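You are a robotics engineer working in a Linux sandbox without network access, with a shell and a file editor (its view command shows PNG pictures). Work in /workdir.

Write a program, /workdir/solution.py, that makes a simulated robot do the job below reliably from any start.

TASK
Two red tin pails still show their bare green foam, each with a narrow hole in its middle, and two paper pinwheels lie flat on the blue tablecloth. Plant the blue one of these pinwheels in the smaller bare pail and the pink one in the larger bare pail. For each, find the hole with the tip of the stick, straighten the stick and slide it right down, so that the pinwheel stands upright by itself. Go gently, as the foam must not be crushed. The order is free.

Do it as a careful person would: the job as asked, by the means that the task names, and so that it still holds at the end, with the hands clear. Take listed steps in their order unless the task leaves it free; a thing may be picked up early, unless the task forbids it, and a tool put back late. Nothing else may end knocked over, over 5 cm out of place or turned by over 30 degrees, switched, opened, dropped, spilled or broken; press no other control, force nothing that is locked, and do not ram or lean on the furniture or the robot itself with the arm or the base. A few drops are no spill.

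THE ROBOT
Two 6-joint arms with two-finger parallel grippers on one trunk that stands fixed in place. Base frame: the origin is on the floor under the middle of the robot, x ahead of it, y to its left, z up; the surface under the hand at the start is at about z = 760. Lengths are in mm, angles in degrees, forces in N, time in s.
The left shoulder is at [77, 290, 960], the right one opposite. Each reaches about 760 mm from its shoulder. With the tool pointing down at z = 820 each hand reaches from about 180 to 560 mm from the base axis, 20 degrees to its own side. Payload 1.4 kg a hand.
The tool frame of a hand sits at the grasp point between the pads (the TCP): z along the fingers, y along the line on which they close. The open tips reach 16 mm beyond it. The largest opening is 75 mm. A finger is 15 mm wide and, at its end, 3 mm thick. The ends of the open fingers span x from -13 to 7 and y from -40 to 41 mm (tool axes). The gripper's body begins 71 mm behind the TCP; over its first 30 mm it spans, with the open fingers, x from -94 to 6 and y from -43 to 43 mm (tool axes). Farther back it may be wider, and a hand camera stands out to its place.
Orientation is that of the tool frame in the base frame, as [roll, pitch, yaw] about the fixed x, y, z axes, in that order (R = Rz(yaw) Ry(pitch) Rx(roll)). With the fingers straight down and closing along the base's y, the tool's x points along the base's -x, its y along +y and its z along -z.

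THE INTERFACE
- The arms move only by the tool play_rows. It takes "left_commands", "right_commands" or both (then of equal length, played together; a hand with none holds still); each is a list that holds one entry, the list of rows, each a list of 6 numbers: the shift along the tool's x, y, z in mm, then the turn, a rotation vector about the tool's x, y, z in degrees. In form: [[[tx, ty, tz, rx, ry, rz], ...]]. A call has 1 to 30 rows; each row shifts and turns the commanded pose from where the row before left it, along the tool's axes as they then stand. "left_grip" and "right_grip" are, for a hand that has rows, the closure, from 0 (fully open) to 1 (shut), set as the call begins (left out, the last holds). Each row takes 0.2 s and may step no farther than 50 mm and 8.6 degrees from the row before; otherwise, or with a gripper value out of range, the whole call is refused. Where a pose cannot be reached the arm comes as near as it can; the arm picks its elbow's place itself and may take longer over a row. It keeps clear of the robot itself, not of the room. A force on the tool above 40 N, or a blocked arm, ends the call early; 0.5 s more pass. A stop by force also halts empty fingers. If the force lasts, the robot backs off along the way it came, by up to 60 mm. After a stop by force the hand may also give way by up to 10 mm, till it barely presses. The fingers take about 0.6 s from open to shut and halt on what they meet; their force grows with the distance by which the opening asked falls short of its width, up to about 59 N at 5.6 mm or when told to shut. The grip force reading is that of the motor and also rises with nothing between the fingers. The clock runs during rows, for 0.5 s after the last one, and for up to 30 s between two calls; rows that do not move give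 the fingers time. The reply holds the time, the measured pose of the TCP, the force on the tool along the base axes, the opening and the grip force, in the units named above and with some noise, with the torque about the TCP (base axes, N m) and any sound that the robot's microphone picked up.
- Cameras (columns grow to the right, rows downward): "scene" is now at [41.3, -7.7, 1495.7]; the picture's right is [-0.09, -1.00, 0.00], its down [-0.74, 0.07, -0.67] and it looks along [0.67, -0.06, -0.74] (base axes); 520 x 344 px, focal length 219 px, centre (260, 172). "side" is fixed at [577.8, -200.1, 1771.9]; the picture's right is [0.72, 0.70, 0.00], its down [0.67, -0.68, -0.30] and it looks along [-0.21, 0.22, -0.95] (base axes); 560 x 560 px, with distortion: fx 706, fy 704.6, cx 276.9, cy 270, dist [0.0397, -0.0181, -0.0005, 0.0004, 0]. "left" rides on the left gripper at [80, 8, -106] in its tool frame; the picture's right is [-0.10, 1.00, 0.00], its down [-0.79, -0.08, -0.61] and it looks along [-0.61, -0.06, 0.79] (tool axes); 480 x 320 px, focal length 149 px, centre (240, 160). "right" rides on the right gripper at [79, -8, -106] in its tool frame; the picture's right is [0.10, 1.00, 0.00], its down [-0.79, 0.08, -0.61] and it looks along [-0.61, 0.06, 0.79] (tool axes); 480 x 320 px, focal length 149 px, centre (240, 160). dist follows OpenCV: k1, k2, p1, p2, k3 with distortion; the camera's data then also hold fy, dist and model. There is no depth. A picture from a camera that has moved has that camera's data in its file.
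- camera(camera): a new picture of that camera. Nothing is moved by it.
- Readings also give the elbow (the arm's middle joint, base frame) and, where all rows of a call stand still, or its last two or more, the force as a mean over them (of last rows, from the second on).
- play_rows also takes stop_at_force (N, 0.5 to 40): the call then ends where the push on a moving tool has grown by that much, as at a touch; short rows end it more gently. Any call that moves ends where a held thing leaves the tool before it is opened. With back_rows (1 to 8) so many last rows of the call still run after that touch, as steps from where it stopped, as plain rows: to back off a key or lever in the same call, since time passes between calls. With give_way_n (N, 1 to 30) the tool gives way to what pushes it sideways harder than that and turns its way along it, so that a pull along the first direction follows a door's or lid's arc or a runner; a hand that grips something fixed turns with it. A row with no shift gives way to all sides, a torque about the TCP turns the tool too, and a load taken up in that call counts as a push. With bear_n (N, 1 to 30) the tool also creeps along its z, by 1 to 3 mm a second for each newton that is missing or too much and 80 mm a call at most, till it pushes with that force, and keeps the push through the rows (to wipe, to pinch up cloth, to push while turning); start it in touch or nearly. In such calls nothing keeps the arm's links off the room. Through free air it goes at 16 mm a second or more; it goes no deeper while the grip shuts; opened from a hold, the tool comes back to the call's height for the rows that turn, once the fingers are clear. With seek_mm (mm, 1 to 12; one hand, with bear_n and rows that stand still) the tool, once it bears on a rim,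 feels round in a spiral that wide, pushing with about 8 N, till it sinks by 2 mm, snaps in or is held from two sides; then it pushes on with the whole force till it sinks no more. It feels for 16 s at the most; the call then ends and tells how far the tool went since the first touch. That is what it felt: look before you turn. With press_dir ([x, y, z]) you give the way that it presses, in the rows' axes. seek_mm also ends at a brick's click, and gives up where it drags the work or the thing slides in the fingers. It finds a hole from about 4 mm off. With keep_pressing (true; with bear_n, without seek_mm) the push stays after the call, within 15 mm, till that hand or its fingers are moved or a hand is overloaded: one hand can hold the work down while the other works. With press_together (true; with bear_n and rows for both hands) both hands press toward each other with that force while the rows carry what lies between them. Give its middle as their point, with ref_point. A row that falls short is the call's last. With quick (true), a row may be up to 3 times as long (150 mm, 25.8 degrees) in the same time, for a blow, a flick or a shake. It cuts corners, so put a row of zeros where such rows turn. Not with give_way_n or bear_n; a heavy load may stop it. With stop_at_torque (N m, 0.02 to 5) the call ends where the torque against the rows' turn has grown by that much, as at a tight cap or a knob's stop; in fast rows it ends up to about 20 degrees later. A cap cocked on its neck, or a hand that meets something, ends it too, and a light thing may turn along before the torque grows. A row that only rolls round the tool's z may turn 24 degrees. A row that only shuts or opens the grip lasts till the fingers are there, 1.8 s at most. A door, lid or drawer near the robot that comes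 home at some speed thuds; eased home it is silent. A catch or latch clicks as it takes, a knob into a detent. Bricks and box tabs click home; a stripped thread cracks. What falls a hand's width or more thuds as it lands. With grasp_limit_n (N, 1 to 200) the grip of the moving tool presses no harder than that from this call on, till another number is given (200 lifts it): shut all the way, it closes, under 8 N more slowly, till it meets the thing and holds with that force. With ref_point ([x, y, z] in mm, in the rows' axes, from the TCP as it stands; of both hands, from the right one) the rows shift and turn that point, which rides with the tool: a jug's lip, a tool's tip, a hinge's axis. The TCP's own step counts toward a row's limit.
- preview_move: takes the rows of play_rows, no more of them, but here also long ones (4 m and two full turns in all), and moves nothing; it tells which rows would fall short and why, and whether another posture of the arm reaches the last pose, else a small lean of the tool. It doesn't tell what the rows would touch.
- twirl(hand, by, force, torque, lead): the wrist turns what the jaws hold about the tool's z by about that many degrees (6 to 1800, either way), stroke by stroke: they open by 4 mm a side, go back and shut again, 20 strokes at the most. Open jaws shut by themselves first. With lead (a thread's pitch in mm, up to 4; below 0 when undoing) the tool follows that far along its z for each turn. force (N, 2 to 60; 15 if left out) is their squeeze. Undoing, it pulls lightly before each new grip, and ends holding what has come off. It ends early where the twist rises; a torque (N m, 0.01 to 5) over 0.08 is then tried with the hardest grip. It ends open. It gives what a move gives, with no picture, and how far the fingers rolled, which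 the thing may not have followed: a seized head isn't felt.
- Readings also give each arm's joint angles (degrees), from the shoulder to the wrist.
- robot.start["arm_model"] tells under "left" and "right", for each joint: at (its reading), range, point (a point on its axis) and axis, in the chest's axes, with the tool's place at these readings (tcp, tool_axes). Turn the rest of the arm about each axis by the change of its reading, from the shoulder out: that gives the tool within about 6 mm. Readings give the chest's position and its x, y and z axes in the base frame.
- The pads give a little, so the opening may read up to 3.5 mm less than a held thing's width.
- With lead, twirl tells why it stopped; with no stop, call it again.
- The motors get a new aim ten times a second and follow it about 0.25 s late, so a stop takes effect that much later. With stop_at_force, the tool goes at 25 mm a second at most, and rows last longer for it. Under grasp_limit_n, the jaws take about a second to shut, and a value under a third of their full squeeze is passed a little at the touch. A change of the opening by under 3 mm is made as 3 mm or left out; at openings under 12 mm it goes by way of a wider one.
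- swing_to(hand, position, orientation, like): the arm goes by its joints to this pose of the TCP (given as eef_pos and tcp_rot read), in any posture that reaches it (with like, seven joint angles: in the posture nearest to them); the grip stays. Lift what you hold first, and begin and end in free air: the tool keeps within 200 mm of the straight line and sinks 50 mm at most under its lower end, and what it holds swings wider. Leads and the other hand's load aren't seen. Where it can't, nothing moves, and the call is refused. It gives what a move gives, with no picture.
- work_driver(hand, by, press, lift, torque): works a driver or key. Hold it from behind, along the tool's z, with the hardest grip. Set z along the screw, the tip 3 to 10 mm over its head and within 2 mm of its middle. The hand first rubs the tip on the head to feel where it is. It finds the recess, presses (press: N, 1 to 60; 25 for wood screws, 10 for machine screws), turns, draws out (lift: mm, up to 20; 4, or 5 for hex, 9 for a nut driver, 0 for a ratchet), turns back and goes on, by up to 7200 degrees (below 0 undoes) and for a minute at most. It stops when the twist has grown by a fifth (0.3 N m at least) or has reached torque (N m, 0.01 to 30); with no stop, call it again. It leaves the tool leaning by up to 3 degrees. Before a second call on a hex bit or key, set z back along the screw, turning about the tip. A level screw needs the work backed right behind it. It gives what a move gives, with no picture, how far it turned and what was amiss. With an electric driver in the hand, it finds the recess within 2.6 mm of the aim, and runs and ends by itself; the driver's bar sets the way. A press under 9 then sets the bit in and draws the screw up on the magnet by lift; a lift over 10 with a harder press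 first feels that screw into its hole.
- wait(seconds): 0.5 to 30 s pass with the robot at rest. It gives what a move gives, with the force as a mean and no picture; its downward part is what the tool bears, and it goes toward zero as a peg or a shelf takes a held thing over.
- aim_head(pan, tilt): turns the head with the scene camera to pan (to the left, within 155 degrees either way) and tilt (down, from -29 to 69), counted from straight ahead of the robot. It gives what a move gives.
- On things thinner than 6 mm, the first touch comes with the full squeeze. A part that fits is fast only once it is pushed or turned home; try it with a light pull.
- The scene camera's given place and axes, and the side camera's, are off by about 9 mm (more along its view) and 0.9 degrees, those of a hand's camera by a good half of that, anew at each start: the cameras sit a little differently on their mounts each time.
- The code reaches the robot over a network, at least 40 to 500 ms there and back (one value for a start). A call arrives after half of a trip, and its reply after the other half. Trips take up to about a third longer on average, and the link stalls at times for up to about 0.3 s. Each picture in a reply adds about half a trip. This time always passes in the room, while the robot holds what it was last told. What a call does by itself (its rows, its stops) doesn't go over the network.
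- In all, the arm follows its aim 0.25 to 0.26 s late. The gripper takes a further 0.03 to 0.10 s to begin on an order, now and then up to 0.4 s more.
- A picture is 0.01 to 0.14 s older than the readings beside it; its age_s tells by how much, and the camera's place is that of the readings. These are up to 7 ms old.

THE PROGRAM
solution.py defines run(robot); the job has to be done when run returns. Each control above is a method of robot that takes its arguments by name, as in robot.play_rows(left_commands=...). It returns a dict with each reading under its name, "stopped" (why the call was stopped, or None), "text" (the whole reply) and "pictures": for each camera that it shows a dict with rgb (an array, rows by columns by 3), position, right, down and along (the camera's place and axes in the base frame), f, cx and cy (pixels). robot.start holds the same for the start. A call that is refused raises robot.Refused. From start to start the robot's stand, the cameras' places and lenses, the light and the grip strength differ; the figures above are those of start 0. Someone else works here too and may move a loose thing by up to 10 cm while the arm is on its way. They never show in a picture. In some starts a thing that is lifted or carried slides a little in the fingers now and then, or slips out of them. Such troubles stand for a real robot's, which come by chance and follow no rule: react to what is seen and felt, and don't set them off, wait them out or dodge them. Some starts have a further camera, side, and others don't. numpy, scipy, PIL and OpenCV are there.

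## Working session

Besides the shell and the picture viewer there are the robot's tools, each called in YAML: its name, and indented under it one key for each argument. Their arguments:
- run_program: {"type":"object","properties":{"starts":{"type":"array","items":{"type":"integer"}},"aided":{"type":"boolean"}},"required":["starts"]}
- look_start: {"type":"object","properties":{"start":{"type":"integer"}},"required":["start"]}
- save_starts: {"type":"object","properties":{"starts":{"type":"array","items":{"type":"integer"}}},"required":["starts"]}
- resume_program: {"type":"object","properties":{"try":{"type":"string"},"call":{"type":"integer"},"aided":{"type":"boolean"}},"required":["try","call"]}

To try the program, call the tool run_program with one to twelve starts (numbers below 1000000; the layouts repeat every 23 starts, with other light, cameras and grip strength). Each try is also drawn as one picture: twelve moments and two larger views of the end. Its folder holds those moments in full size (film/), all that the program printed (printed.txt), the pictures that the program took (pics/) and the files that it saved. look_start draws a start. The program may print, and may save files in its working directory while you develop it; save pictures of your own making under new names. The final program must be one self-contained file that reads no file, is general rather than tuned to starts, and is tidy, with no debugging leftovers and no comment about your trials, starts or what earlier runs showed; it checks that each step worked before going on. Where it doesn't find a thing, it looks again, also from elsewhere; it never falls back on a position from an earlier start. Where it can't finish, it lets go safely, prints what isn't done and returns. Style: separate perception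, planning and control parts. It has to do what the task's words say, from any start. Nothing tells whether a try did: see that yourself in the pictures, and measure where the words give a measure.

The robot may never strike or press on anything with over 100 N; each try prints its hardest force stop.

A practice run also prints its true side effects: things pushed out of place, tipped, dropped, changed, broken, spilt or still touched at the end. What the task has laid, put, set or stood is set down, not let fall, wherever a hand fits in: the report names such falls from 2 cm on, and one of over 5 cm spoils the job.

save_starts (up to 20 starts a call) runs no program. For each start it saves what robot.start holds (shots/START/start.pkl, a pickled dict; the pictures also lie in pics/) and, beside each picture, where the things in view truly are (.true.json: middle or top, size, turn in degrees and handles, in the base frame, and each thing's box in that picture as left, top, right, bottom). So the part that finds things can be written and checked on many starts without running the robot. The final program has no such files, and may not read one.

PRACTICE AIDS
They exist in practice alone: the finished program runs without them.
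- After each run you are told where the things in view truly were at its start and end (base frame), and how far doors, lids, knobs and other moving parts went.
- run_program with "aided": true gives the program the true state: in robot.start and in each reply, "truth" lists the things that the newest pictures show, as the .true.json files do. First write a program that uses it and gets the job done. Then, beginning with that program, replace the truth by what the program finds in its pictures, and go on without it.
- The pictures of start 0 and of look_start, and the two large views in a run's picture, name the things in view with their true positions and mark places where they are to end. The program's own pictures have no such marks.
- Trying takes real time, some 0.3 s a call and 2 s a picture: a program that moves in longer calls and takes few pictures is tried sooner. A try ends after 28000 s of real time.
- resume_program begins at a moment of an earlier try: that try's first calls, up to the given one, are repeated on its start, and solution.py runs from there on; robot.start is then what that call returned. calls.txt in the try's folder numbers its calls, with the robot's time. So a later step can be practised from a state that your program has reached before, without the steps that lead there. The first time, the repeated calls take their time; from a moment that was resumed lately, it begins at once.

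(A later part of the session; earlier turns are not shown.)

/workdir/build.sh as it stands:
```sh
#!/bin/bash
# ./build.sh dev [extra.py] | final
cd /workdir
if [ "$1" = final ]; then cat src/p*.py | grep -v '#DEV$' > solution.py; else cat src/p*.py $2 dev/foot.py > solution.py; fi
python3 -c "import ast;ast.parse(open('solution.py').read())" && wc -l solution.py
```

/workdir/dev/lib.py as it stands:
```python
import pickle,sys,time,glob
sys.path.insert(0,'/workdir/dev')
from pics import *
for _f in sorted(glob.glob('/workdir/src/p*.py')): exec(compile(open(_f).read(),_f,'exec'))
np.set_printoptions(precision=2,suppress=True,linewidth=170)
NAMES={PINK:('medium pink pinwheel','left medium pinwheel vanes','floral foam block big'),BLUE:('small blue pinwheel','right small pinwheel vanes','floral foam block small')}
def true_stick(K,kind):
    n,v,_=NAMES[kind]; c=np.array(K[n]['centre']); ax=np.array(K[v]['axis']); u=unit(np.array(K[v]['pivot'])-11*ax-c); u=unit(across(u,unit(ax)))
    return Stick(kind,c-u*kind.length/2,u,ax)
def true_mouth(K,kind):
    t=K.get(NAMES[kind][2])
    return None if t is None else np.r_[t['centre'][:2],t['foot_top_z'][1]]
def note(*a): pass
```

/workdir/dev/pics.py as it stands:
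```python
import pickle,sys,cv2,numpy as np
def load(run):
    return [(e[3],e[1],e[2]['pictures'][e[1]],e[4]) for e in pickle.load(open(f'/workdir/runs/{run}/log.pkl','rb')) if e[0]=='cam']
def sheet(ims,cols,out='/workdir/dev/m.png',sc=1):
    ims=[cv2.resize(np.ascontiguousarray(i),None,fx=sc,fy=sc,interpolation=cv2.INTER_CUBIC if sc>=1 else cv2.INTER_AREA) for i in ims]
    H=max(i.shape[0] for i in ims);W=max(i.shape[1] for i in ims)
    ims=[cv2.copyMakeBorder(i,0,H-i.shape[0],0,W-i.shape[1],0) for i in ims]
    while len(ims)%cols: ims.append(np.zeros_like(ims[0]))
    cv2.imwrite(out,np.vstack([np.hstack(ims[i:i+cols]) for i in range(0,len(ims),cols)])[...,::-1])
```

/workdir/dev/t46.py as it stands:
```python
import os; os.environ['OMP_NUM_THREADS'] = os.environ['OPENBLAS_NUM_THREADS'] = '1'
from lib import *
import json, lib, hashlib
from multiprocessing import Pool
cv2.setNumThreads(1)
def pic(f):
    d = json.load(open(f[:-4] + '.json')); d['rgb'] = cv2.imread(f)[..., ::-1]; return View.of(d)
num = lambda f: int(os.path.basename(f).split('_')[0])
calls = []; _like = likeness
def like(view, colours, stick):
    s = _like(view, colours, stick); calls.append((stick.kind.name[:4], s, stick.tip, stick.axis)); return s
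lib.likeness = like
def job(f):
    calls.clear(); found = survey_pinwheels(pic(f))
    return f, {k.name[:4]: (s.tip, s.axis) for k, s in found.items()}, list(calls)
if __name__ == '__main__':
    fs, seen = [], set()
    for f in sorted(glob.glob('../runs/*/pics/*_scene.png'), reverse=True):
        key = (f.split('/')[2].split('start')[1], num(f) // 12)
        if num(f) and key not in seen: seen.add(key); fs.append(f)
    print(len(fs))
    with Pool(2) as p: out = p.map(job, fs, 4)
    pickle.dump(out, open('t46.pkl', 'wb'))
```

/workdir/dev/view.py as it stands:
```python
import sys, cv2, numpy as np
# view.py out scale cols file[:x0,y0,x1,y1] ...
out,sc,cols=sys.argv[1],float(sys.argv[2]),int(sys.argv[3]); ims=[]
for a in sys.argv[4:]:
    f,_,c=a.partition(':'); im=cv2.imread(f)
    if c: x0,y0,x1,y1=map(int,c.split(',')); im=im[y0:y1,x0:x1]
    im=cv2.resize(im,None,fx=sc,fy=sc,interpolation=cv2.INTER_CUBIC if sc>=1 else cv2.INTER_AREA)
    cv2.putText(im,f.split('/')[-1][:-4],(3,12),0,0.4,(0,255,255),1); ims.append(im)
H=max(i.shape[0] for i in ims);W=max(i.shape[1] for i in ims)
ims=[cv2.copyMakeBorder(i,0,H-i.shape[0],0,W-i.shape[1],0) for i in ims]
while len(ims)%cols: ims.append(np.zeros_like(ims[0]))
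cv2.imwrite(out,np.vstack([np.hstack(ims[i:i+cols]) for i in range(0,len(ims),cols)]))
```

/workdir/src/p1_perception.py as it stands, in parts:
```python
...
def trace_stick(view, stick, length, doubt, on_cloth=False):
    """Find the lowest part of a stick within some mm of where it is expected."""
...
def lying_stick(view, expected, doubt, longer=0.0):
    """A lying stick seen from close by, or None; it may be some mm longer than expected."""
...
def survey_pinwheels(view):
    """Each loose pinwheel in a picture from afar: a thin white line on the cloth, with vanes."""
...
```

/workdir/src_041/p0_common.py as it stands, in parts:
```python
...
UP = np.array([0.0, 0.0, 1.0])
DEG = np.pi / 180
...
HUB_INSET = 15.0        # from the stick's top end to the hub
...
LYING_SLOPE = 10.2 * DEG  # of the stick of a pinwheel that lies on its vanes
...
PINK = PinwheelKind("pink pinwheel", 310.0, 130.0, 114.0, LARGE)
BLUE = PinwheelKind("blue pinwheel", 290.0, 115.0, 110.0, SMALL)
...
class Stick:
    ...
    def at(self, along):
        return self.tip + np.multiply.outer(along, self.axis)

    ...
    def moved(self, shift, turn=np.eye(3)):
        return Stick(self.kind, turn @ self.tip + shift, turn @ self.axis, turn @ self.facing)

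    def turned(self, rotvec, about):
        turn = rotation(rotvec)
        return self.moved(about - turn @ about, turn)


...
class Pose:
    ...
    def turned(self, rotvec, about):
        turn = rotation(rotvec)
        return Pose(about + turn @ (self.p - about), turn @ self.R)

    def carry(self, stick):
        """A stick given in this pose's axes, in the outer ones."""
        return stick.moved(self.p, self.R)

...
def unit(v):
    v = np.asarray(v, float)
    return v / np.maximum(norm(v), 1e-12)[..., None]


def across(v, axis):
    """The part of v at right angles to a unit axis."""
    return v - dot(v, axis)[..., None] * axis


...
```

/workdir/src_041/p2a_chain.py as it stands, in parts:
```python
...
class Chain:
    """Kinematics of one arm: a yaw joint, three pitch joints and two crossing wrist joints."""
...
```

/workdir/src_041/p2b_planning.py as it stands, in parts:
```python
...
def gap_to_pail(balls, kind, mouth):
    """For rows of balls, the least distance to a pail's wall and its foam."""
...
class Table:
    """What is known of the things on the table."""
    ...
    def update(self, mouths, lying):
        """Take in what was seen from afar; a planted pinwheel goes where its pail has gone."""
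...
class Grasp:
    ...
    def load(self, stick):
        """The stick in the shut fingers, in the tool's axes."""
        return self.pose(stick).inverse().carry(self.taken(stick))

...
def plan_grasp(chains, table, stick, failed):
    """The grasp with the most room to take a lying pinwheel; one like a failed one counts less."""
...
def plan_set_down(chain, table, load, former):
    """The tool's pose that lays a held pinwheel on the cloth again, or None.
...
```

View /workdir/m.png

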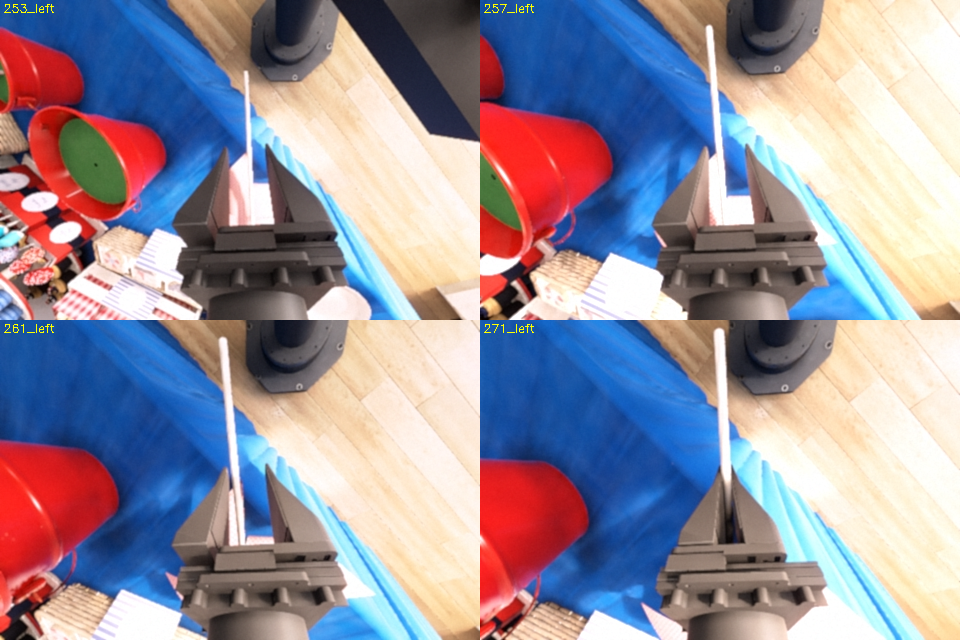

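```bash
cd /workdir/dev && cat > t62.py <<'E'
from lib import *
for run in ('041_start6210', '041_start6212', '041_start6217'):
    log = pickle.load(open(f'../runs/{run}/log.pkl', 'rb')); start = log[0][2]; K = log[4][3]
    chains = {s: Chain(start, s) for s in ('left', 'right')}
    for kind in (BLUE, PINK):
        table = Table(); sticks = {k: true_stick(K, k) for k in (PINK, BLUE)}
        for k, s in sticks.items():
            s.tip[2] = 764; s.axis = unit(unit(across(s.axis, UP)) + np.tan(LYING_SLOPE) * UP); s.facing = unit(across(-UP, s.axis))
        table.update({k.pail: true_mouth(K, k) for k in sticks}, dict(sticks))
        former = sticks[kind]; g = plan_grasp(chains, table, former, []); load = g.load(former); del table.lying[kind]
        pose = plan_set_down(chains[g.side], table, load, former); laid = pose.carry(load); hub = laid.at(kind.length - HUB_INSET)
        print(run, kind.name, 'mouth', table.mouths[kind.pail], 'laid', laid.tip, laid.axis, 'from', former.tip, former.axis)
        for sign in (1, -1):
            out = []
            for a in range(0, 46, 3):
                s = laid.turned(sign * a * DEG * UP, hub); shaft = np.c_[s.at(np.arange(0, 200, 4.0)), np.full(50, 4.0)]
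                hit = min(gap_to_pail(shaft[None], p, m)[0] for p, m in table.mouths.items()) < 0
                table.lying[kind] = s; gr = plan_grasp(chains, table, s, [])
                out.append(f"{sign*a}:" + ('NONE' if gr is None else f"{gr.side[0]}{gr.roll/DEG:.0f}/{gr.skew/DEG:.0f}") + ('!' if hit else ''))
                if hit: break
            print('   ', ' '.join(out))
E
python3 t62.py
```

```text
041_start6210 blue pinwheel mouth [ 550. -175.  855.] laid [369.95 -97.92 764.  ] [ 0.08 -0.98  0.18] from [369.95 -97.92 764.  ] [ 0.08 -0.98  0.18]
    0:r0/0 3:r0/0 6:r0/0 9:r0/0 12:r0/0 15:r0/0 18:r0/0 21:r0/0 24:r0/0 27:r0/0 30:r0/0 33:r0/0 36:r3/0 39:r3/0 42:r3/0 45:r6/0
    0:r0/0 -3:r0/0 -6:r0/0 -9:r0/0 -12:r0/0 -15:r0/0 -18:r0/0 -21:r0/0 -24:r6/0 -27:r3/8 -30:r3/8!
041_start6210 pink pinwheel mouth [530.  90. 872.] laid [382.5  98.1 764. ] [0.08 0.98 0.18] from [455.18  99.79 764.  ] [-0.13  0.98  0.18]
    0:l0/0 3:l0/0 6:l0/0 9:l-3/0 12:l-9/0 15:l-15/0!
    0:l0/0 -3:l0/0 -6:l0/0 -9:l0/0 -12:l0/0 -15:l0/0 -18:l0/0 -21:l0/0 -24:l0/0 -27:l0/0 -30:l0/0 -33:l-3/0 -36:l-3/0 -39:l-3/0 -42:l-6/0 -45:l-6/0Traceback (most recent call last):
  File "/workdir/dev/t62.py", line 9, in <module>
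    table.update({k.pail: true_mouth(K, k) for k in sticks}, dict(sticks))
    ~~~~~~~~~~~~^^^^^^^^^^^^^^^^^^^^^^^^^^^^^^^^^^^^^^^^^^^^^^^^^^^^^^^^^^
  File "/workdir/src/p2b_planning.py", line 89, in update
    self.display = max(mouth[0] for mouth in mouths.values()) + 120
                   ~~~^^^^^^^^^^^^^^^^^^^^^^^^^^^^^^^^^^^^^^^
  File "/workdir/src/p2b_planning.py", line 89, in <genexpr>
    self.display = max(mouth[0] for mouth in mouths.values()) + 120
                       ~~~~~^^^
TypeError: 'NoneType' object is not subscriptable
```

```bash
cd /workdir/dev && sed -i "s/K = log\[4\]\[3\]/K = log[4][3]; off = {'6210': 0, '6212': 50, '6217': 100}[run[-4:]]/; s/table.update({k.pail: true_mouth(K, k) for k in sticks}/table.update({LARGE: np.array([530. + off, 90, 872]), SMALL: np.array([550. + off, -175, 855])}/; s/('041_start6210', /(/" t62.py && python3 t62.py
```

```text
041_start6212 blue pinwheel mouth [ 600. -175.  855.] laid [419.95 -97.92 764.  ] [ 0.08 -0.98  0.18] from [419.95 -97.92 764.  ] [ 0.08 -0.98  0.18]
    0:r0/0 3:r0/0 6:r0/0 9:r0/0 12:r0/0 15:r0/0 18:r0/0 21:r3/0 24:r3/0 27:r3/0 30:r6/0 33:r6/0 36:r6/0 39:r9/0 42:r9/0 45:r12/0
    0:r0/0 -3:r0/0 -6:r0/0 -9:r0/0 -12:r0/0 -15:r0/0 -18:r0/0 -21:r0/0 -24:r6/0 -27:r3/8 -30:r3/8!
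041_start6212 pink pinwheel mouth [580.  90. 872.] laid [432.5  98.1 764. ] [0.08 0.98 0.18] from [505.18  99.79 764.  ] [-0.13  0.98  0.18]
    0:l0/0 3:l0/0 6:l0/0 9:l-3/0 12:l-9/0 15:l-15/0!
    0:l0/0 -3:l0/0 -6:l0/0 -9:l0/0 -12:l0/0 -15:l0/0 -18:l-3/0 -21:l-3/0 -24:l-3/0 -27:l-6/0 -30:l-6/0 -33:l-6/0 -36:l-9/0 -39:l-9/0 -42:l-12/0 -45:l-15/0
041_start6217 blue pinwheel mouth [ 650. -175.  855.] laid [469.95 -97.92 764.  ] [ 0.08 -0.98  0.18] from [469.95 -97.92 764.  ] [ 0.08 -0.98  0.18]
    0:r3/0 3:r3/0 6:r3/0 9:r3/0 12:r3/0 15:r6/0 18:r6/0 21:r6/0 24:r9/0 27:r9/0 30:r9/0 33:r12/0 36:r12/0 39:r15/0 42:r18/0 45:r24/0
    0:r3/0 -3:r0/0 -6:r0/0 -9:r0/0 -12:r0/0 -15:r0/0 -18:r0/0 -21:r0/0 -24:r6/0 -27:r3/8 -30:r3/8!
041_start6217 pink pinwheel mouth [630.  90. 872.] laid [482.5  98.1 764. ] [0.08 0.98 0.18] from [555.18  99.79 764.  ] [-0.13  0.98  0.18]
    0:l-3/0 3:l-3/0 6:l-3/0 9:l-3/0 12:l-9/0 15:l-15/0!
    0:l-3/0 -3:l-3/0 -6:l-3/0 -9:l-6/0 -12:l-6/0 -15:l-6/0 -18:l-6/0 -21:l-9/0 -24:l-9/0 -27:l-9/0 -30:l-12/0 -33:l-12/0 -36:l-15/0 -39:l-18/0 -42:l-21/0 -45:l-24/0
```

```bash
cd /workdir && ./build.sh final && cp solution.py final_d.py && awk 'length>100' solution.py | wc -l; grep -n "note(\|truth\|DEV\|open(" solution.py; python3 -m pyflakes solution.py 2>&1 | head
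```

```text
1597 solution.py
0
python3.13: No module named pyflakes
```

run_program:
  starts: [7300,7301,7302,7303,7304,7305,7306,7307,7308,7309,7310,7311]

```text
start 7300: the program ran to its end; ended at 617 s after 388 calls; force stops 0; side effects: none; picture: runs/044_start7300/film.png
truly, at the start (base frame, mm): small blue pinwheel middle [382.0, -240.0, 793.0], turned 5.0 degrees; medium pink pinwheel middle [435.0, 251.0, 797.0], turned -172.0 degrees; right small pinwheel vanes middle [393.0, -372.0, 790.0], turned to 7.3 degrees (shut 0.0, open 360.0); floral foam block middle [550.0, -175.0, 810.0], turned -90.0 degrees; small tin pail middle [550.0, -175.0, 823.0], turned -90.0 degrees; floral foam block middle [530.0, 90.0, 818.0], turned -88.0 degrees; medium tin pail middle [530.0, 90.0, 831.0], turned -90.0 degrees; right small pail handle middle [591.0, -175.0, 827.0], turned to -0.0 degrees (shut 0.0, open 266.0); left medium pail handle middle [578.0, 90.0, 828.0], turned to -0.0 degrees (shut 0.0, open 276.0); left medium pinwheel vanes middle [415.0, 392.0, 793.0], turned to 9.2 degrees (shut 0.0, open 360.0)
truly, at the end (base frame, mm): small blue pinwheel middle [550.0, -177.0, 930.0], turned 130.0 degrees; medium pink pinwheel middle [532.0, 90.0, 940.0], turned 37.0 degrees; side plate middle [430.0, -740.0, 770.0], turned -90.0 degrees; right small pinwheel vanes middle [572.0, -158.0, 1059.0], turned to 19.6 degrees (shut 0.0, open 360.0); side plate middle [430.0, 740.0, 770.0], turned -90.0 degrees; floral foam block middle [549.0, -178.0, 810.0], turned -88.0 degrees; small tin pail middle [550.0, -175.0, 823.0], turned -90.0 degrees
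truly, parts that move: right small pinwheel vanes turns from 0 (shut) to 360 (open) degrees: 7.3 at the start, 7.3 to 19.6 on the way, 19.6 at the end; right small pail handle turns from 0 (shut) to 266 (open) degrees: -0 at the start, -0 to -0 on the way, -0 at the end; left medium pail handle turns from 0 (shut) to 276 (open) degrees: -0 at the start, -0 to -0 on the way, -0 at the end; left medium pinwheel vanes turns from 0 (shut) to 360 (open) degrees: 9.2 at the start, 7.3 to 21 on the way, 18.8 at the end

start 7301: the program ran to its end; ended at 377 s after 260 calls; force stops 0; side effects: none; picture: runs/044_start7301/film.png
truly, at the start (base frame, mm): small blue pinwheel middle [482.0, -240.0, 793.0], turned 5.0 degrees; medium pink pinwheel middle [535.0, 251.0, 797.0], turned -172.0 degrees; right small pinwheel vanes middle [493.0, -372.0, 790.0], turned to 7.3 degrees (shut 0.0, open 360.0); floral foam block middle [630.0, 90.0, 818.0], turned -88.0 degrees; medium tin pail middle [630.0, 90.0, 831.0], turned -90.0 degrees; left medium pinwheel vanes middle [515.0, 392.0, 793.0], turned to 9.2 degrees (shut 0.0, open 360.0); left medium pail handle middle [678.0, 90.0, 828.0], turned to -0.0 degrees (shut 0.0, open 276.0)
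truly, at the end (base frame, mm): small blue pinwheel middle [651.0, -174.0, 930.0], turned 113.0 degrees; medium pink pinwheel middle [631.0, 88.0, 940.0], turned 87.0 degrees
truly, parts that move: right small pinwheel vanes turns from 0 (shut) to 360 (open) degrees: 7.3 at the start, 1.9 to 12.7 on the way, 12.7 at the end; left medium pinwheel vanes turns from 0 (shut) to 360 (open) degrees: 9.2 at the start, 5.7 to 10.1 on the way, 7.7 at the end; left medium pail handle turns from 0 (shut) to 276 (open) degrees: -0 at the start, -0 to -0 on the way, -0 at the end; right small pail handle turns from 0 (shut) to 266 (open) degrees: -0 at the start, -0 to -0 on the way, -0 at the end

start 7302: the program ran to its end; ended at 599 s after 352 calls; force stops 0; side effects: none; picture: runs/044_start7302/film.png
truly, at the start (base frame, mm): small blue pinwheel middle [432.0, -240.0, 793.0], turned 5.0 degrees; medium pink pinwheel middle [485.0, 251.0, 797.0], turned -172.0 degrees; right small pinwheel vanes middle [443.0, -372.0, 790.0], turned to 7.3 degrees (shut 0.0, open 360.0); floral foam block middle [580.0, 90.0, 818.0], turned -88.0 degrees; medium tin pail middle [580.0, 90.0, 831.0], turned -90.0 degrees; left medium pinwheel vanes middle [465.0, 392.0, 793.0], turned to 9.2 degrees (shut 0.0, open 360.0); left medium pail handle middle [628.0, 90.0, 828.0], turned to -0.0 degrees (shut 0.0, open 276.0); side plate middle [480.0, -740.0, 770.0], turned -90.0 degrees
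truly, at the end (base frame, mm): small blue pinwheel middle [601.0, -174.0, 930.0], turned 128.0 degrees; medium pink pinwheel middle [581.0, 89.0, 940.0], turned 51.0 degrees
truly, parts that move: right small pinwheel vanes turns from 0 (shut) to 360 (open) degrees: 7.3 at the start, 6.5 to 26.8 on the way, 17.8 at the end; left medium pinwheel vanes turns from 0 (shut) to 360 (open) degrees: 9.2 at the start, 6.4 to 9.3 on the way, 7 at the end; left medium pail handle turns from 0 (shut) to 276 (open) degrees: -0 at the start, -0 to -0 on the way, -0 at the end; right small pail handle turns from 0 (shut) to 266 (open) degrees: -0 at the start, -0 to -0 on the way, -0 at the end

start 7303: the program ran to its end; ended at 295 s after 213 calls; force stops 0; side effects: none; picture: runs/044_start7303/film.png
truly, at the start (base frame, mm): small blue pinwheel middle [432.0, -240.0, 793.0], turned 5.0 degrees; medium pink pinwheel middle [485.0, 251.0, 797.0], turned -172.0 degrees; right small pinwheel vanes middle [443.0, -372.0, 790.0], turned to 7.3 degrees (shut 0.0, open 360.0); floral foam block middle [580.0, 90.0, 818.0], turned -88.0 degrees; medium tin pail middle [580.0, 90.0, 831.0], turned -90.0 degrees; left medium pinwheel vanes middle [465.0, 392.0, 793.0], turned to 9.2 degrees (shut 0.0, open 360.0); floral foam block middle [600.0, -175.0, 810.0], turned -90.0 degrees; small tin pail middle [600.0, -175.0, 823.0], turned -90.0 degrees; left medium pail handle middle [628.0, 90.0, 828.0], turned to -0.0 degrees (shut 0.0, open 276.0); right small pail handle middle [641.0, -175.0, 827.0], turned to -0.0 degrees (shut 0.0, open 266.0)
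truly, at the end (base frame, mm): small blue pinwheel middle [605.0, -173.0, 930.0], turned 151.0 degrees; medium pink pinwheel middle [583.0, 91.0, 940.0], turned 61.0 degrees
truly, parts that move: right small pinwheel vanes turns from 0 (shut) to 360 (open) degrees: 7.3 at the start, 6.7 to 8.4 on the way, 7.3 at the end; left medium pinwheel vanes turns from 0 (shut) to 360 (open) degrees: 9.2 at the start, 3.3 to 9.2 on the way, 3.5 at the end; left medium pail handle turns from 0 (shut) to 276 (open) degrees: -0 at the start, -0 to -0 on the way, -0 at the end; right small pail handle turns from 0 (shut) to 266 (open) degrees: -0 at the start, -0 to -0 on the way, -0 at the end

start 7304: the program ran to its end; ended at 403 s after 270 calls; force stops 0; side effects: none; picture: runs/044_start7304/film.png
truly, at the start (base frame, mm): small blue pinwheel middle [432.0, -240.0, 793.0], turned 5.0 degrees; medium pink pinwheel middle [485.0, 251.0, 797.0], turned -172.0 degrees; right small pinwheel vanes middle [443.0, -372.0, 790.0], turned to 7.3 degrees (shut 0.0, open 360.0); floral foam block middle [580.0, 90.0, 818.0], turned -88.0 degrees; medium tin pail middle [580.0, 90.0, 831.0], turned -90.0 degrees; left medium pinwheel vanes middle [465.0, 392.0, 793.0], turned to 9.2 degrees (shut 0.0, open 360.0); left medium pail handle middle [628.0, 90.0, 828.0], turned to -0.0 degrees (shut 0.0, open 276.0); side plate middle [480.0, -740.0, 770.0], turned -90.0 degrees
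truly, at the end (base frame, mm): small blue pinwheel middle [600.0, -174.0, 930.0], turned 114.0 degrees; medium pink pinwheel middle [586.0, 87.0, 940.0], turned 55.0 degrees
truly, parts that move: right small pinwheel vanes turns from 0 (shut) to 360 (open) degrees: 7.3 at the start, 6.2 to 16.8 on the way, 16.8 at the end; left medium pinwheel vanes turns from 0 (shut) to 360 (open) degrees: 9.2 at the start, 5.1 to 10 on the way, 9 at the end; left medium pail handle turns from 0 (shut) to 276 (open) degrees: -0 at the start, -0 to -0 on the way, -0 at the end; right small pail handle turns from 0 (shut) to 266 (open) degrees: -0 at the start, -0 to -0 on the way, -0 at the end

start 7305: the program ran to its end; ended at 307 s after 200 calls; force stops 0; side effects: none; picture: runs/044_start7305/film.png
truly, at the start (base frame, mm): small blue pinwheel middle [432.0, -240.0, 793.0], turned 5.0 degrees; medium pink pinwheel middle [485.0, 251.0, 797.0], turned -172.0 degrees; floral foam block middle [580.0, 90.0, 818.0], turned -88.0 degrees; right small pinwheel vanes middle [443.0, -372.0, 790.0], turned to 7.3 degrees (shut 0.0, open 360.0); medium tin pail middle [580.0, 90.0, 831.0], turned -90.0 degrees; floral foam block middle [600.0, -175.0, 810.0], turned -90.0 degrees; small tin pail middle [600.0, -175.0, 823.0], turned -90.0 degrees; left medium pinwheel vanes middle [465.0, 392.0, 793.0], turned to 9.2 degrees (shut 0.0, open 360.0); left medium pail handle middle [628.0, 90.0, 828.0], turned to -0.0 degrees (shut 0.0, open 276.0); right small pail handle middle [641.0, -175.0, 827.0], turned to -0.0 degrees (shut 0.0, open 266.0)
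truly, at the end (base frame, mm): small blue pinwheel middle [600.0, -174.0, 930.0], turned 141.0 degrees; medium pink pinwheel middle [581.0, 91.0, 940.0], turned 71.0 degrees
truly, parts that move: right small pinwheel vanes turns from 0 (shut) to 360 (open) degrees: 7.3 at the start, 5 to 9.5 on the way, 9.5 at the end; left medium pinwheel vanes turns from 0 (shut) to 360 (open) degrees: 9.2 at the start, -0.1 to 9.2 on the way, -0.1 at the end; left medium pail handle turns from 0 (shut) to 276 (open) degrees: -0 at the start, -0 to -0 on the way, -0 at the end; right small pail handle turns from 0 (shut) to 266 (open) degrees: -0 at the start, -0 to -0 on the way, -0 at the end

start 7306: the program ran to its end; ended at 358 s after 199 calls; force stops 0; side effects: none; picture: runs/044_start7306/film.png
truly, at the start (base frame, mm): small blue pinwheel middle [432.0, -240.0, 793.0], turned 5.0 degrees; medium pink pinwheel middle [485.0, 251.0, 797.0], turned -172.0 degrees; right small pinwheel vanes middle [443.0, -372.0, 790.0], turned to 7.3 degrees (shut 0.0, open 360.0); floral foam block middle [600.0, -175.0, 810.0], turned -90.0 degrees; small tin pail middle [600.0, -175.0, 823.0], turned -90.0 degrees; floral foam block middle [580.0, 90.0, 818.0], turned -88.0 degrees; medium tin pail middle [580.0, 90.0, 831.0], turned -90.0 degrees; right small pail handle middle [641.0, -175.0, 827.0], turned to -0.0 degrees (shut 0.0, open 266.0); left medium pail handle middle [628.0, 90.0, 828.0], turned to -0.0 degrees (shut 0.0, open 276.0); left medium pinwheel vanes middle [465.0, 392.0, 793.0], turned to 9.2 degrees (shut 0.0, open 360.0)
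truly, at the end (base frame, mm): small blue pinwheel middle [600.0, -173.0, 930.0], turned 128.0 degrees; medium pink pinwheel middle [580.0, 89.0, 940.0], turned 56.0 degrees
truly, parts that move: right small pinwheel vanes turns from 0 (shut) to 360 (open) degrees: 7.3 at the start, 6.6 to 15.7 on the way, 15.7 at the end; right small pail handle turns from 0 (shut) to 266 (open) degrees: -0 at the start, -0 to -0 on the way, -0 at the end; left medium pail handle turns from 0 (shut) to 276 (open) degrees: -0 at the start, -0 to -0 on the way, -0 at the end; left medium pinwheel vanes turns from 0 (shut) to 360 (open) degrees: 9.2 at the start, 4 to 9.2 on the way, 4 at the end

start 7307: the program ran to its end; ended at 305 s after 203 calls; force stops 0; side effects: none; picture: runs/044_start7307/film.png
truly, at the start (base frame, mm): small blue pinwheel middle [432.0, -240.0, 793.0], turned 5.0 degrees; medium pink pinwheel middle [485.0, 251.0, 797.0], turned -172.0 degrees; right small pinwheel vanes middle [443.0, -372.0, 790.0], turned to 7.3 degrees (shut 0.0, open 360.0); floral foam block middle [600.0, -175.0, 810.0], turned -90.0 degrees; small tin pail middle [600.0, -175.0, 823.0], turned -90.0 degrees; floral foam block middle [580.0, 90.0, 818.0], turned -88.0 degrees; medium tin pail middle [580.0, 90.0, 831.0], turned -90.0 degrees; right small pail handle middle [641.0, -175.0, 827.0], turned to -0.0 degrees (shut 0.0, open 266.0); left medium pail handle middle [628.0, 90.0, 828.0], turned to -0.0 degrees (shut 0.0, open 276.0); left medium pinwheel vanes middle [465.0, 392.0, 793.0], turned to 9.2 degrees (shut 0.0, open 360.0)
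truly, at the end (base frame, mm): small blue pinwheel middle [600.0, -174.0, 930.0], turned 139.0 degrees; medium pink pinwheel middle [582.0, 89.0, 940.0], turned 61.0 degrees
truly, parts that move: right small pinwheel vanes turns from 0 (shut) to 360 (open) degrees: 7.3 at the start, 6.3 to 11.1 on the way, 11.1 at the end; right small pail handle turns from 0 (shut) to 266 (open) degrees: -0 at the start, -0 to -0 on the way, -0 at the end; left medium pail handle turns from 0 (shut) to 276 (open) degrees: -0 at the start, -0 to -0 on the way, -0 at the end; left medium pinwheel vanes turns from 0 (shut) to 360 (open) degrees: 9.2 at the start, 5 to 9.2 on the way, 5.2 at the end

start 7308: the program ran to its end; ended at 279 s after 197 calls; force stops 0; side effects: none; picture: runs/044_start7308/film.png
truly, at the start (base frame, mm): small blue pinwheel middle [432.0, -240.0, 793.0], turned 5.0 degrees; medium pink pinwheel middle [485.0, 251.0, 797.0], turned -172.0 degrees; right small pinwheel vanes middle [443.0, -372.0, 790.0], turned to 7.3 degrees (shut 0.0, open 360.0); floral foam block middle [580.0, 90.0, 818.0], turned -88.0 degrees; medium tin pail middle [580.0, 90.0, 831.0], turned -90.0 degrees; left medium pail handle middle [628.0, 90.0, 828.0], turned to -0.0 degrees (shut 0.0, open 276.0); left medium pinwheel vanes middle [465.0, 392.0, 793.0], turned to 9.2 degrees (shut 0.0, open 360.0); side plate middle [480.0, -740.0, 770.0], turned -90.0 degrees
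truly, at the end (base frame, mm): small blue pinwheel middle [601.0, -174.0, 930.0], turned 138.0 degrees; medium pink pinwheel middle [582.0, 89.0, 940.0], turned 57.0 degrees
truly, parts that move: right small pinwheel vanes turns from 0 (shut) to 360 (open) degrees: 7.3 at the start, 6.9 to 13.9 on the way, 13.9 at the end; left medium pail handle turns from 0 (shut) to 276 (open) degrees: -0 at the start, -0 to -0 on the way, -0 at the end; left medium pinwheel vanes turns from 0 (shut) to 360 (open) degrees: 9.2 at the start, 8.7 to 10.5 on the way, 8.7 at the end; right small pail handle turns from 0 (shut) to 266 (open) degrees: -0 at the start, -0 to -0 on the way, -0 at the end

start 7309: the program ran to its end; ended at 462 s after 396 calls; force stops 0; side effects: none; picture: runs/044_start7309/film.png
truly, at the start (base frame, mm): small blue pinwheel middle [432.0, -240.0, 793.0], turned 5.0 degrees; medium pink pinwheel middle [485.0, 251.0, 797.0], turned -172.0 degrees; right small pinwheel vanes middle [443.0, -372.0, 790.0], turned to 7.3 degrees (shut 0.0, open 360.0); floral foam block middle [580.0, 90.0, 818.0], turned -88.0 degrees; medium tin pail middle [580.0, 90.0, 831.0], turned -90.0 degrees; left medium pinwheel vanes middle [465.0, 392.0, 793.0], turned to 9.2 degrees (shut 0.0, open 360.0); left medium pail handle middle [628.0, 90.0, 828.0], turned to -0.0 degrees (shut 0.0, open 276.0); side plate middle [480.0, -740.0, 770.0], turned -90.0 degrees
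truly, at the end (base frame, mm): small blue pinwheel middle [604.0, -172.0, 930.0], turned 139.0 degrees; medium pink pinwheel middle [581.0, 90.0, 940.0], turned 71.0 degrees
truly, parts that move: right small pinwheel vanes turns from 0 (shut) to 360 (open) degrees: 7.3 at the start, 5.6 to 12.2 on the way, 12.1 at the end; left medium pinwheel vanes turns from 0 (shut) to 360 (open) degrees: 9.2 at the start, 2.1 to 9.4 on the way, 2.3 at the end; left medium pail handle turns from 0 (shut) to 276 (open) degrees: -0 at the start, -0 to -0 on the way, -0 at the end; right small pail handle turns from 0 (shut) to 266 (open) degrees: -0 at the start, -0 to -0 on the way, -0 at the end

start 7310: the program ran to its end; ended at 328 s after 206 calls; force stops 0; side effects: none; picture: runs/044_start7310/film.png
truly, at the start (base frame, mm): small blue pinwheel middle [432.0, -240.0, 793.0], turned 5.0 degrees; medium pink pinwheel middle [485.0, 251.0, 797.0], turned -172.0 degrees; floral foam block middle [580.0, 90.0, 818.0], turned -88.0 degrees; right small pinwheel vanes middle [443.0, -372.0, 790.0], turned to 7.3 degrees (shut 0.0, open 360.0); medium tin pail middle [580.0, 90.0, 831.0], turned -90.0 degrees; floral foam block middle [600.0, -175.0, 810.0], turned -90.0 degrees; small tin pail middle [600.0, -175.0, 823.0], turned -90.0 degrees; left medium pinwheel vanes middle [465.0, 392.0, 793.0], turned to 9.2 degrees (shut 0.0, open 360.0); left medium pail handle middle [628.0, 90.0, 828.0], turned to -0.0 degrees (shut 0.0, open 276.0); right small pail handle middle [641.0, -175.0, 827.0], turned to -0.0 degrees (shut 0.0, open 266.0)
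truly, at the end (base frame, mm): small blue pinwheel middle [596.0, -175.0, 930.0], turned 107.0 degrees; medium pink pinwheel middle [582.0, 90.0, 940.0], turned 58.0 degrees
truly, parts that move: right small pinwheel vanes turns from 0 (shut) to 360 (open) degrees: 7.3 at the start, 6.4 to 13.8 on the way, 13.8 at the end; left medium pinwheel vanes turns from 0 (shut) to 360 (open) degrees: 9.2 at the start, 5.9 to 9.5 on the way, 6.3 at the end; left medium pail handle turns from 0 (shut) to 276 (open) degrees: -0 at the start, -0 to -0 on the way, -0 at the end; right small pail handle turns from 0 (shut) to 266 (open) degrees: -0 at the start, -0 to -0 on the way, -0 at the end

start 7311: the program ran to its end; ended at 408 s after 293 calls; force stops 0; side effects: none; picture: runs/044_start7311/film.png
truly, at the start (base frame, mm): small blue pinwheel middle [432.0, -240.0, 793.0], turned 5.0 degrees; medium pink pinwheel middle [485.0, 251.0, 797.0], turned -172.0 degrees; right small pinwheel vanes middle [443.0, -372.0, 790.0], turned to 7.3 degrees (shut 0.0, open 360.0); floral foam block middle [580.0, 90.0, 818.0], turned -88.0 degrees; medium tin pail middle [580.0, 90.0, 831.0], turned -90.0 degrees; left medium pail handle middle [628.0, 90.0, 828.0], turned to -0.0 degrees (shut 0.0, open 276.0); left medium pinwheel vanes middle [465.0, 392.0, 793.0], turned to 9.2 degrees (shut 0.0, open 360.0); side plate middle [480.0, -740.0, 770.0], turned -90.0 degrees
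truly, at the end (base frame, mm): small blue pinwheel middle [603.0, -170.0, 930.0], turned 151.0 degrees; medium pink pinwheel middle [584.0, 88.0, 940.0], turned 59.0 degrees
truly, parts that move: right small pinwheel vanes turns from 0 (shut) to 360 (open) degrees: 7.3 at the start, 5.6 to 8.6 on the way, 6.8 at the end; left medium pail handle turns from 0 (shut) to 276 (open) degrees: -0 at the start, -0 to -0 on the way, -0 at the end; left medium pinwheel vanes turns from 0 (shut) to 360 (open) degrees: 9.2 at the start, 0.2 to 9.2 on the way, 0.2 at the end; right small pail handle turns from 0 (shut) to 266 (open) degrees: -0 at the start, -0 to -0 on the way, -0 at the end
```

View /workdir/runs/044_start7300/film.png

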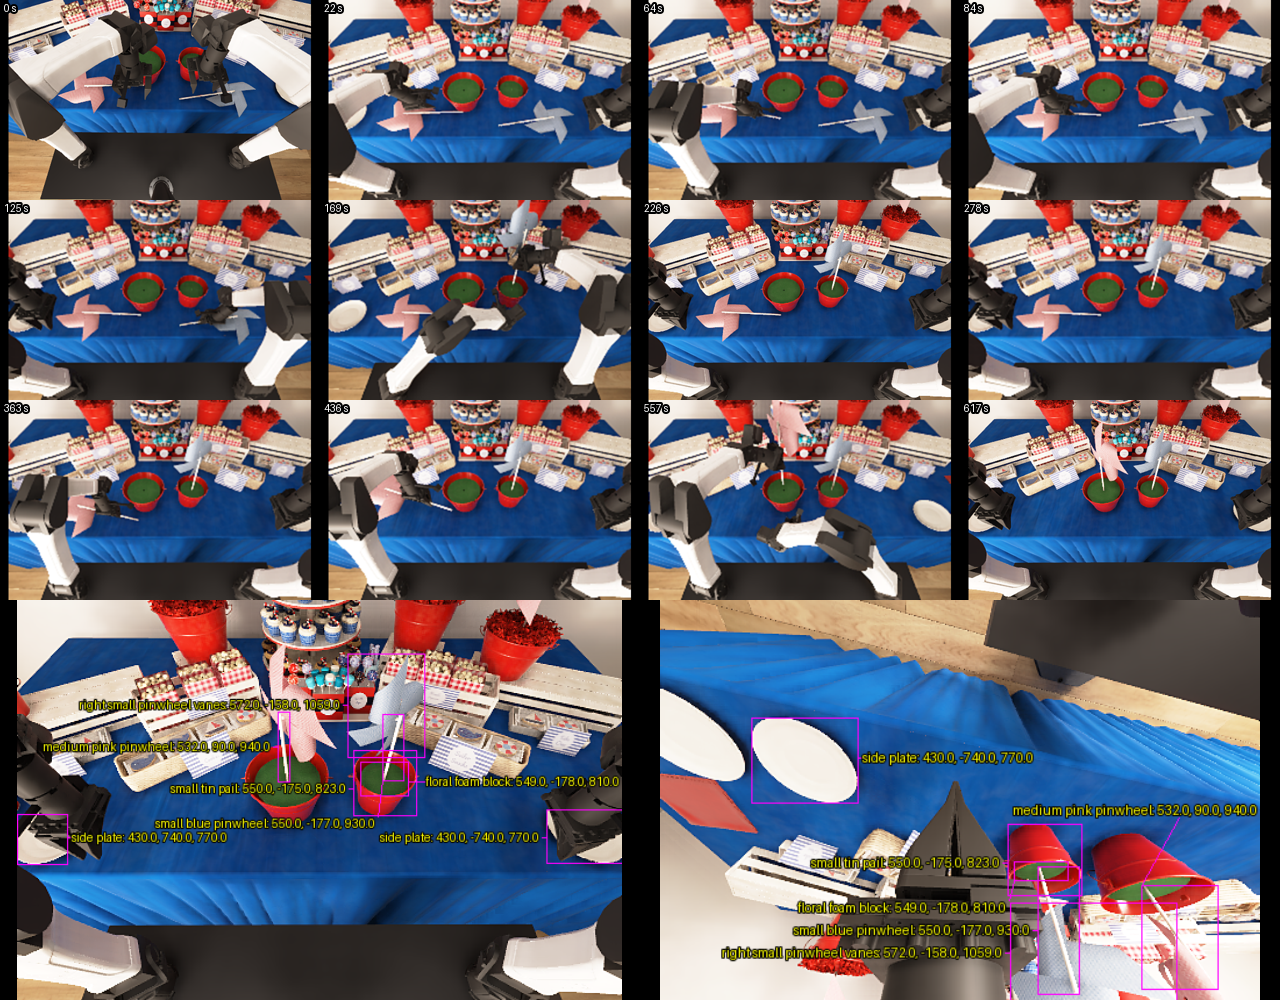

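```bash
cd /workdir && for s in $(seq 7300 7311); do d=runs/044_start$s; echo "$s printed: $(wc -c < $d/printed.txt) $(ls $d/pics | grep png | grep -v '^000' | sed 's/.*_//; s/.png//; s/left/l/; s/right/r/; s/scene/ S/' | tr -d '\n')"; done
```

```text
7300 printed: 0  Slllll Srrrrrrrlrrrlrlrlll Sl Sll Sll Slllll Slllll Slllllllllrlllrlrlrrr
7301 printed: 0  Slllllllllrlllrlrlrrr Srrrrr Srrrrrrrlrrrlrlrlll
7302 printed: 0  Slllllllllrlllrlrlrrr Srrrrr Srrrrr Srrrrr Srrrrrrrlrrrlrlrlll
7303 printed: 0  Slllllllllrlllrlrlrrr Srrrrrrrrrlrrrlrlrlll
7304 printed: 0  Slllllllllrlllrlrlrlrlrlrlrlrlrrr Srrrrrrrlrrrlrlrlll
7305 printed: 0  Slllllllrlllrlrlrrr Srrrrrrrlrrrlrlrlll
7306 printed: 0  Slllllllllrlllrlrlrrr Srrrrrrrlrrrlrlrlll
7307 printed: 0  Slllllllrlllrlrlrrr Srrrrrrrlrrrlrlrlll
7308 printed: 0  Slllllllrlllrlrlrrr Srrrrrrrlrrrlrlrlll
7309 printed: 0  Slllllllllrlllrlrlrrr Srrrrrrrlrrrlrlrlrlrlrlrlrlrlrlrlrlrlrlrlrlrlrlrl Srrlrrrlrlrlll
7310 printed: 0  Slllllllrlllrlrlrrr Srrrrrrrrrlrrrlrlrlll
7311 printed: 0  Slllllllllrlllrlrlrlrlrlrrr Srrrrrrrlrrrlrlrlrlrlrlrlrlrlll
```

```bash
cd /workdir && python3 - <<'E'
import glob,subprocess
fs=sorted(glob.glob('runs/044_start7300/pics/*.png')); i=[k for k,f in enumerate(fs) if 'scene' in f][3]
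print([f.split('/')[-1] for f in fs[i:i+15]])
subprocess.run(['python3','dev/view.py','m.png','1.3','3']+[f for f in fs[i:i+12] if 'scene' not in f][:8]+[fs[i]])
E
```

```text
['170_scene.png', '174_left.png', '180_scene.png', '184_left.png', '188_left.png', '194_scene.png', '198_left.png', '203_left.png', '207_scene.png', '211_left.png', '214_left.png', '218_left.png', '235_left.png', '238_left.png', '265_scene.png']
```

View /workdir/m.png

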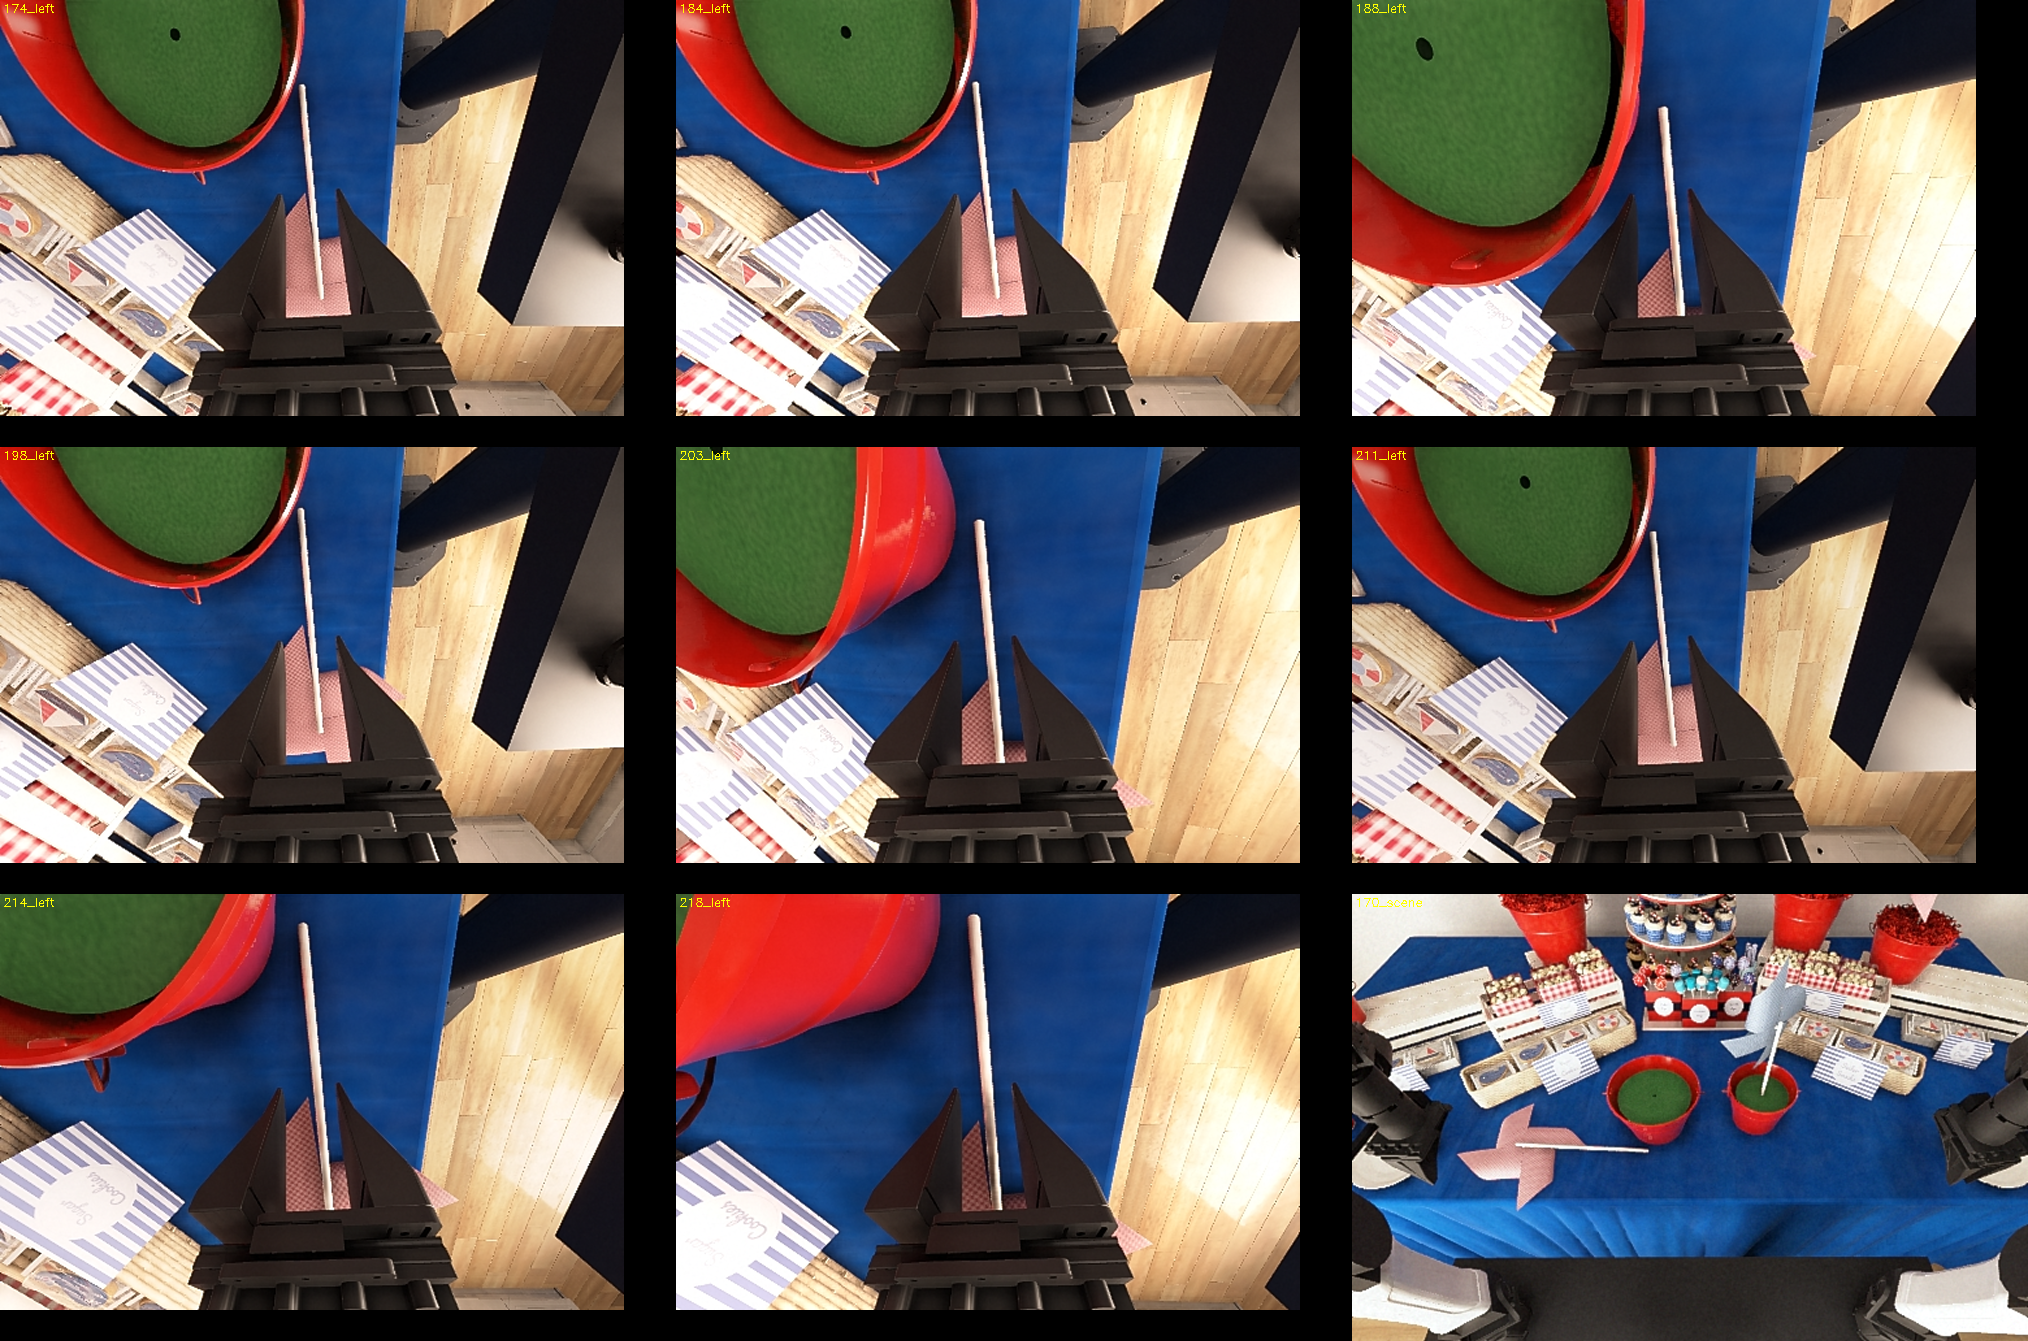

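```bash
cd /workdir/dev && cat > t63.py <<'E'
from t46 import *
d = '../runs/044_start7300/pics/'
ims = []
for s, hs in (('170', ['174']), ('180', ['184', '188']), ('194', ['198', '203']), ('207', ['211', '214', '218'])):
    stick = survey_pinwheels(pic(d + s + '_scene.png'))[PINK]; print('survey', stick.tip, stick.axis)
    for h, (doubt, longer) in zip(hs, ((65, 40), (25, 0), (15, 0))):
        v = pic(d + h + '_left.png')
        tr = trace_stick(v, stick.moved(-longer * stick.axis), 150 + longer, doubt, on_cloth=True)
        seen = lying_stick(v, stick, doubt, longer)
        print('  ', h, tr and (tr.ends.ravel(), tr.tip_seen, round(tr.cover, 2)), seen and (seen.tip, seen.axis))
        stick = seen or stick
E
python3 t63.py; python3 view.py ../m.png 5 3 ../runs/044_start7300/pics/{174,184,198}_left.png:190,0,280,110
```

```text
survey [439.34 103.11 764.  ] [-0.04  0.98  0.18]
   174 (array([229.96,   3.74, 237.61, 144.  ]), False, np.float64(1.02)) None
survey [439.02 103.08 764.  ] [-0.04  0.98  0.18]
   184 (array([226.01,  21.98, 237.72, 143.42]), True, np.float64(0.89)) (array([448.5 ,  42.85, 764.  ]), array([-0.05,  0.98,  0.18]))
   188 (array([238.59,  81.63, 244.47, 149.82]), True, np.float64(0.53)) (array([443.62, 102.46, 764.  ]), array([-0.06,  0.98,  0.18]))
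survey [441.21 128.21 764.  ] [-0.05  0.98  0.18]
   198 (array([228.93,  22.59, 239.06, 143.73]), True, np.float64(1.0)) (array([447.41,  68.86, 764.  ]), array([-0.05,  0.98,  0.18]))
   203 (array([232.41,  55.44, 240.72, 149.82]), True, np.float64(0.74)) (array([445.55,  99.55, 764.  ]), array([-0.05,  0.98,  0.18]))
survey [439.03 103.11 764.  ] [-0.04  0.98  0.18]
   211 (array([231.06,  64.45, 238.48, 144.81]), True, np.float64(0.75)) (array([447.22, 103.2 , 764.  ]), array([-0.05,  0.98,  0.18]))
   214 (array([232.09,  21.55, 243.93, 148.42]), True, np.float64(0.99)) (array([443.29, 101.53, 764.  ]), array([-0.06,  0.98,  0.18]))
   218 (array([228.1 ,  15.33, 240.46, 169.17]), True, np.float64(1.01)) (array([440.73,  97.52, 764.  ]), array([-0.05,  0.98,  0.18]))
```

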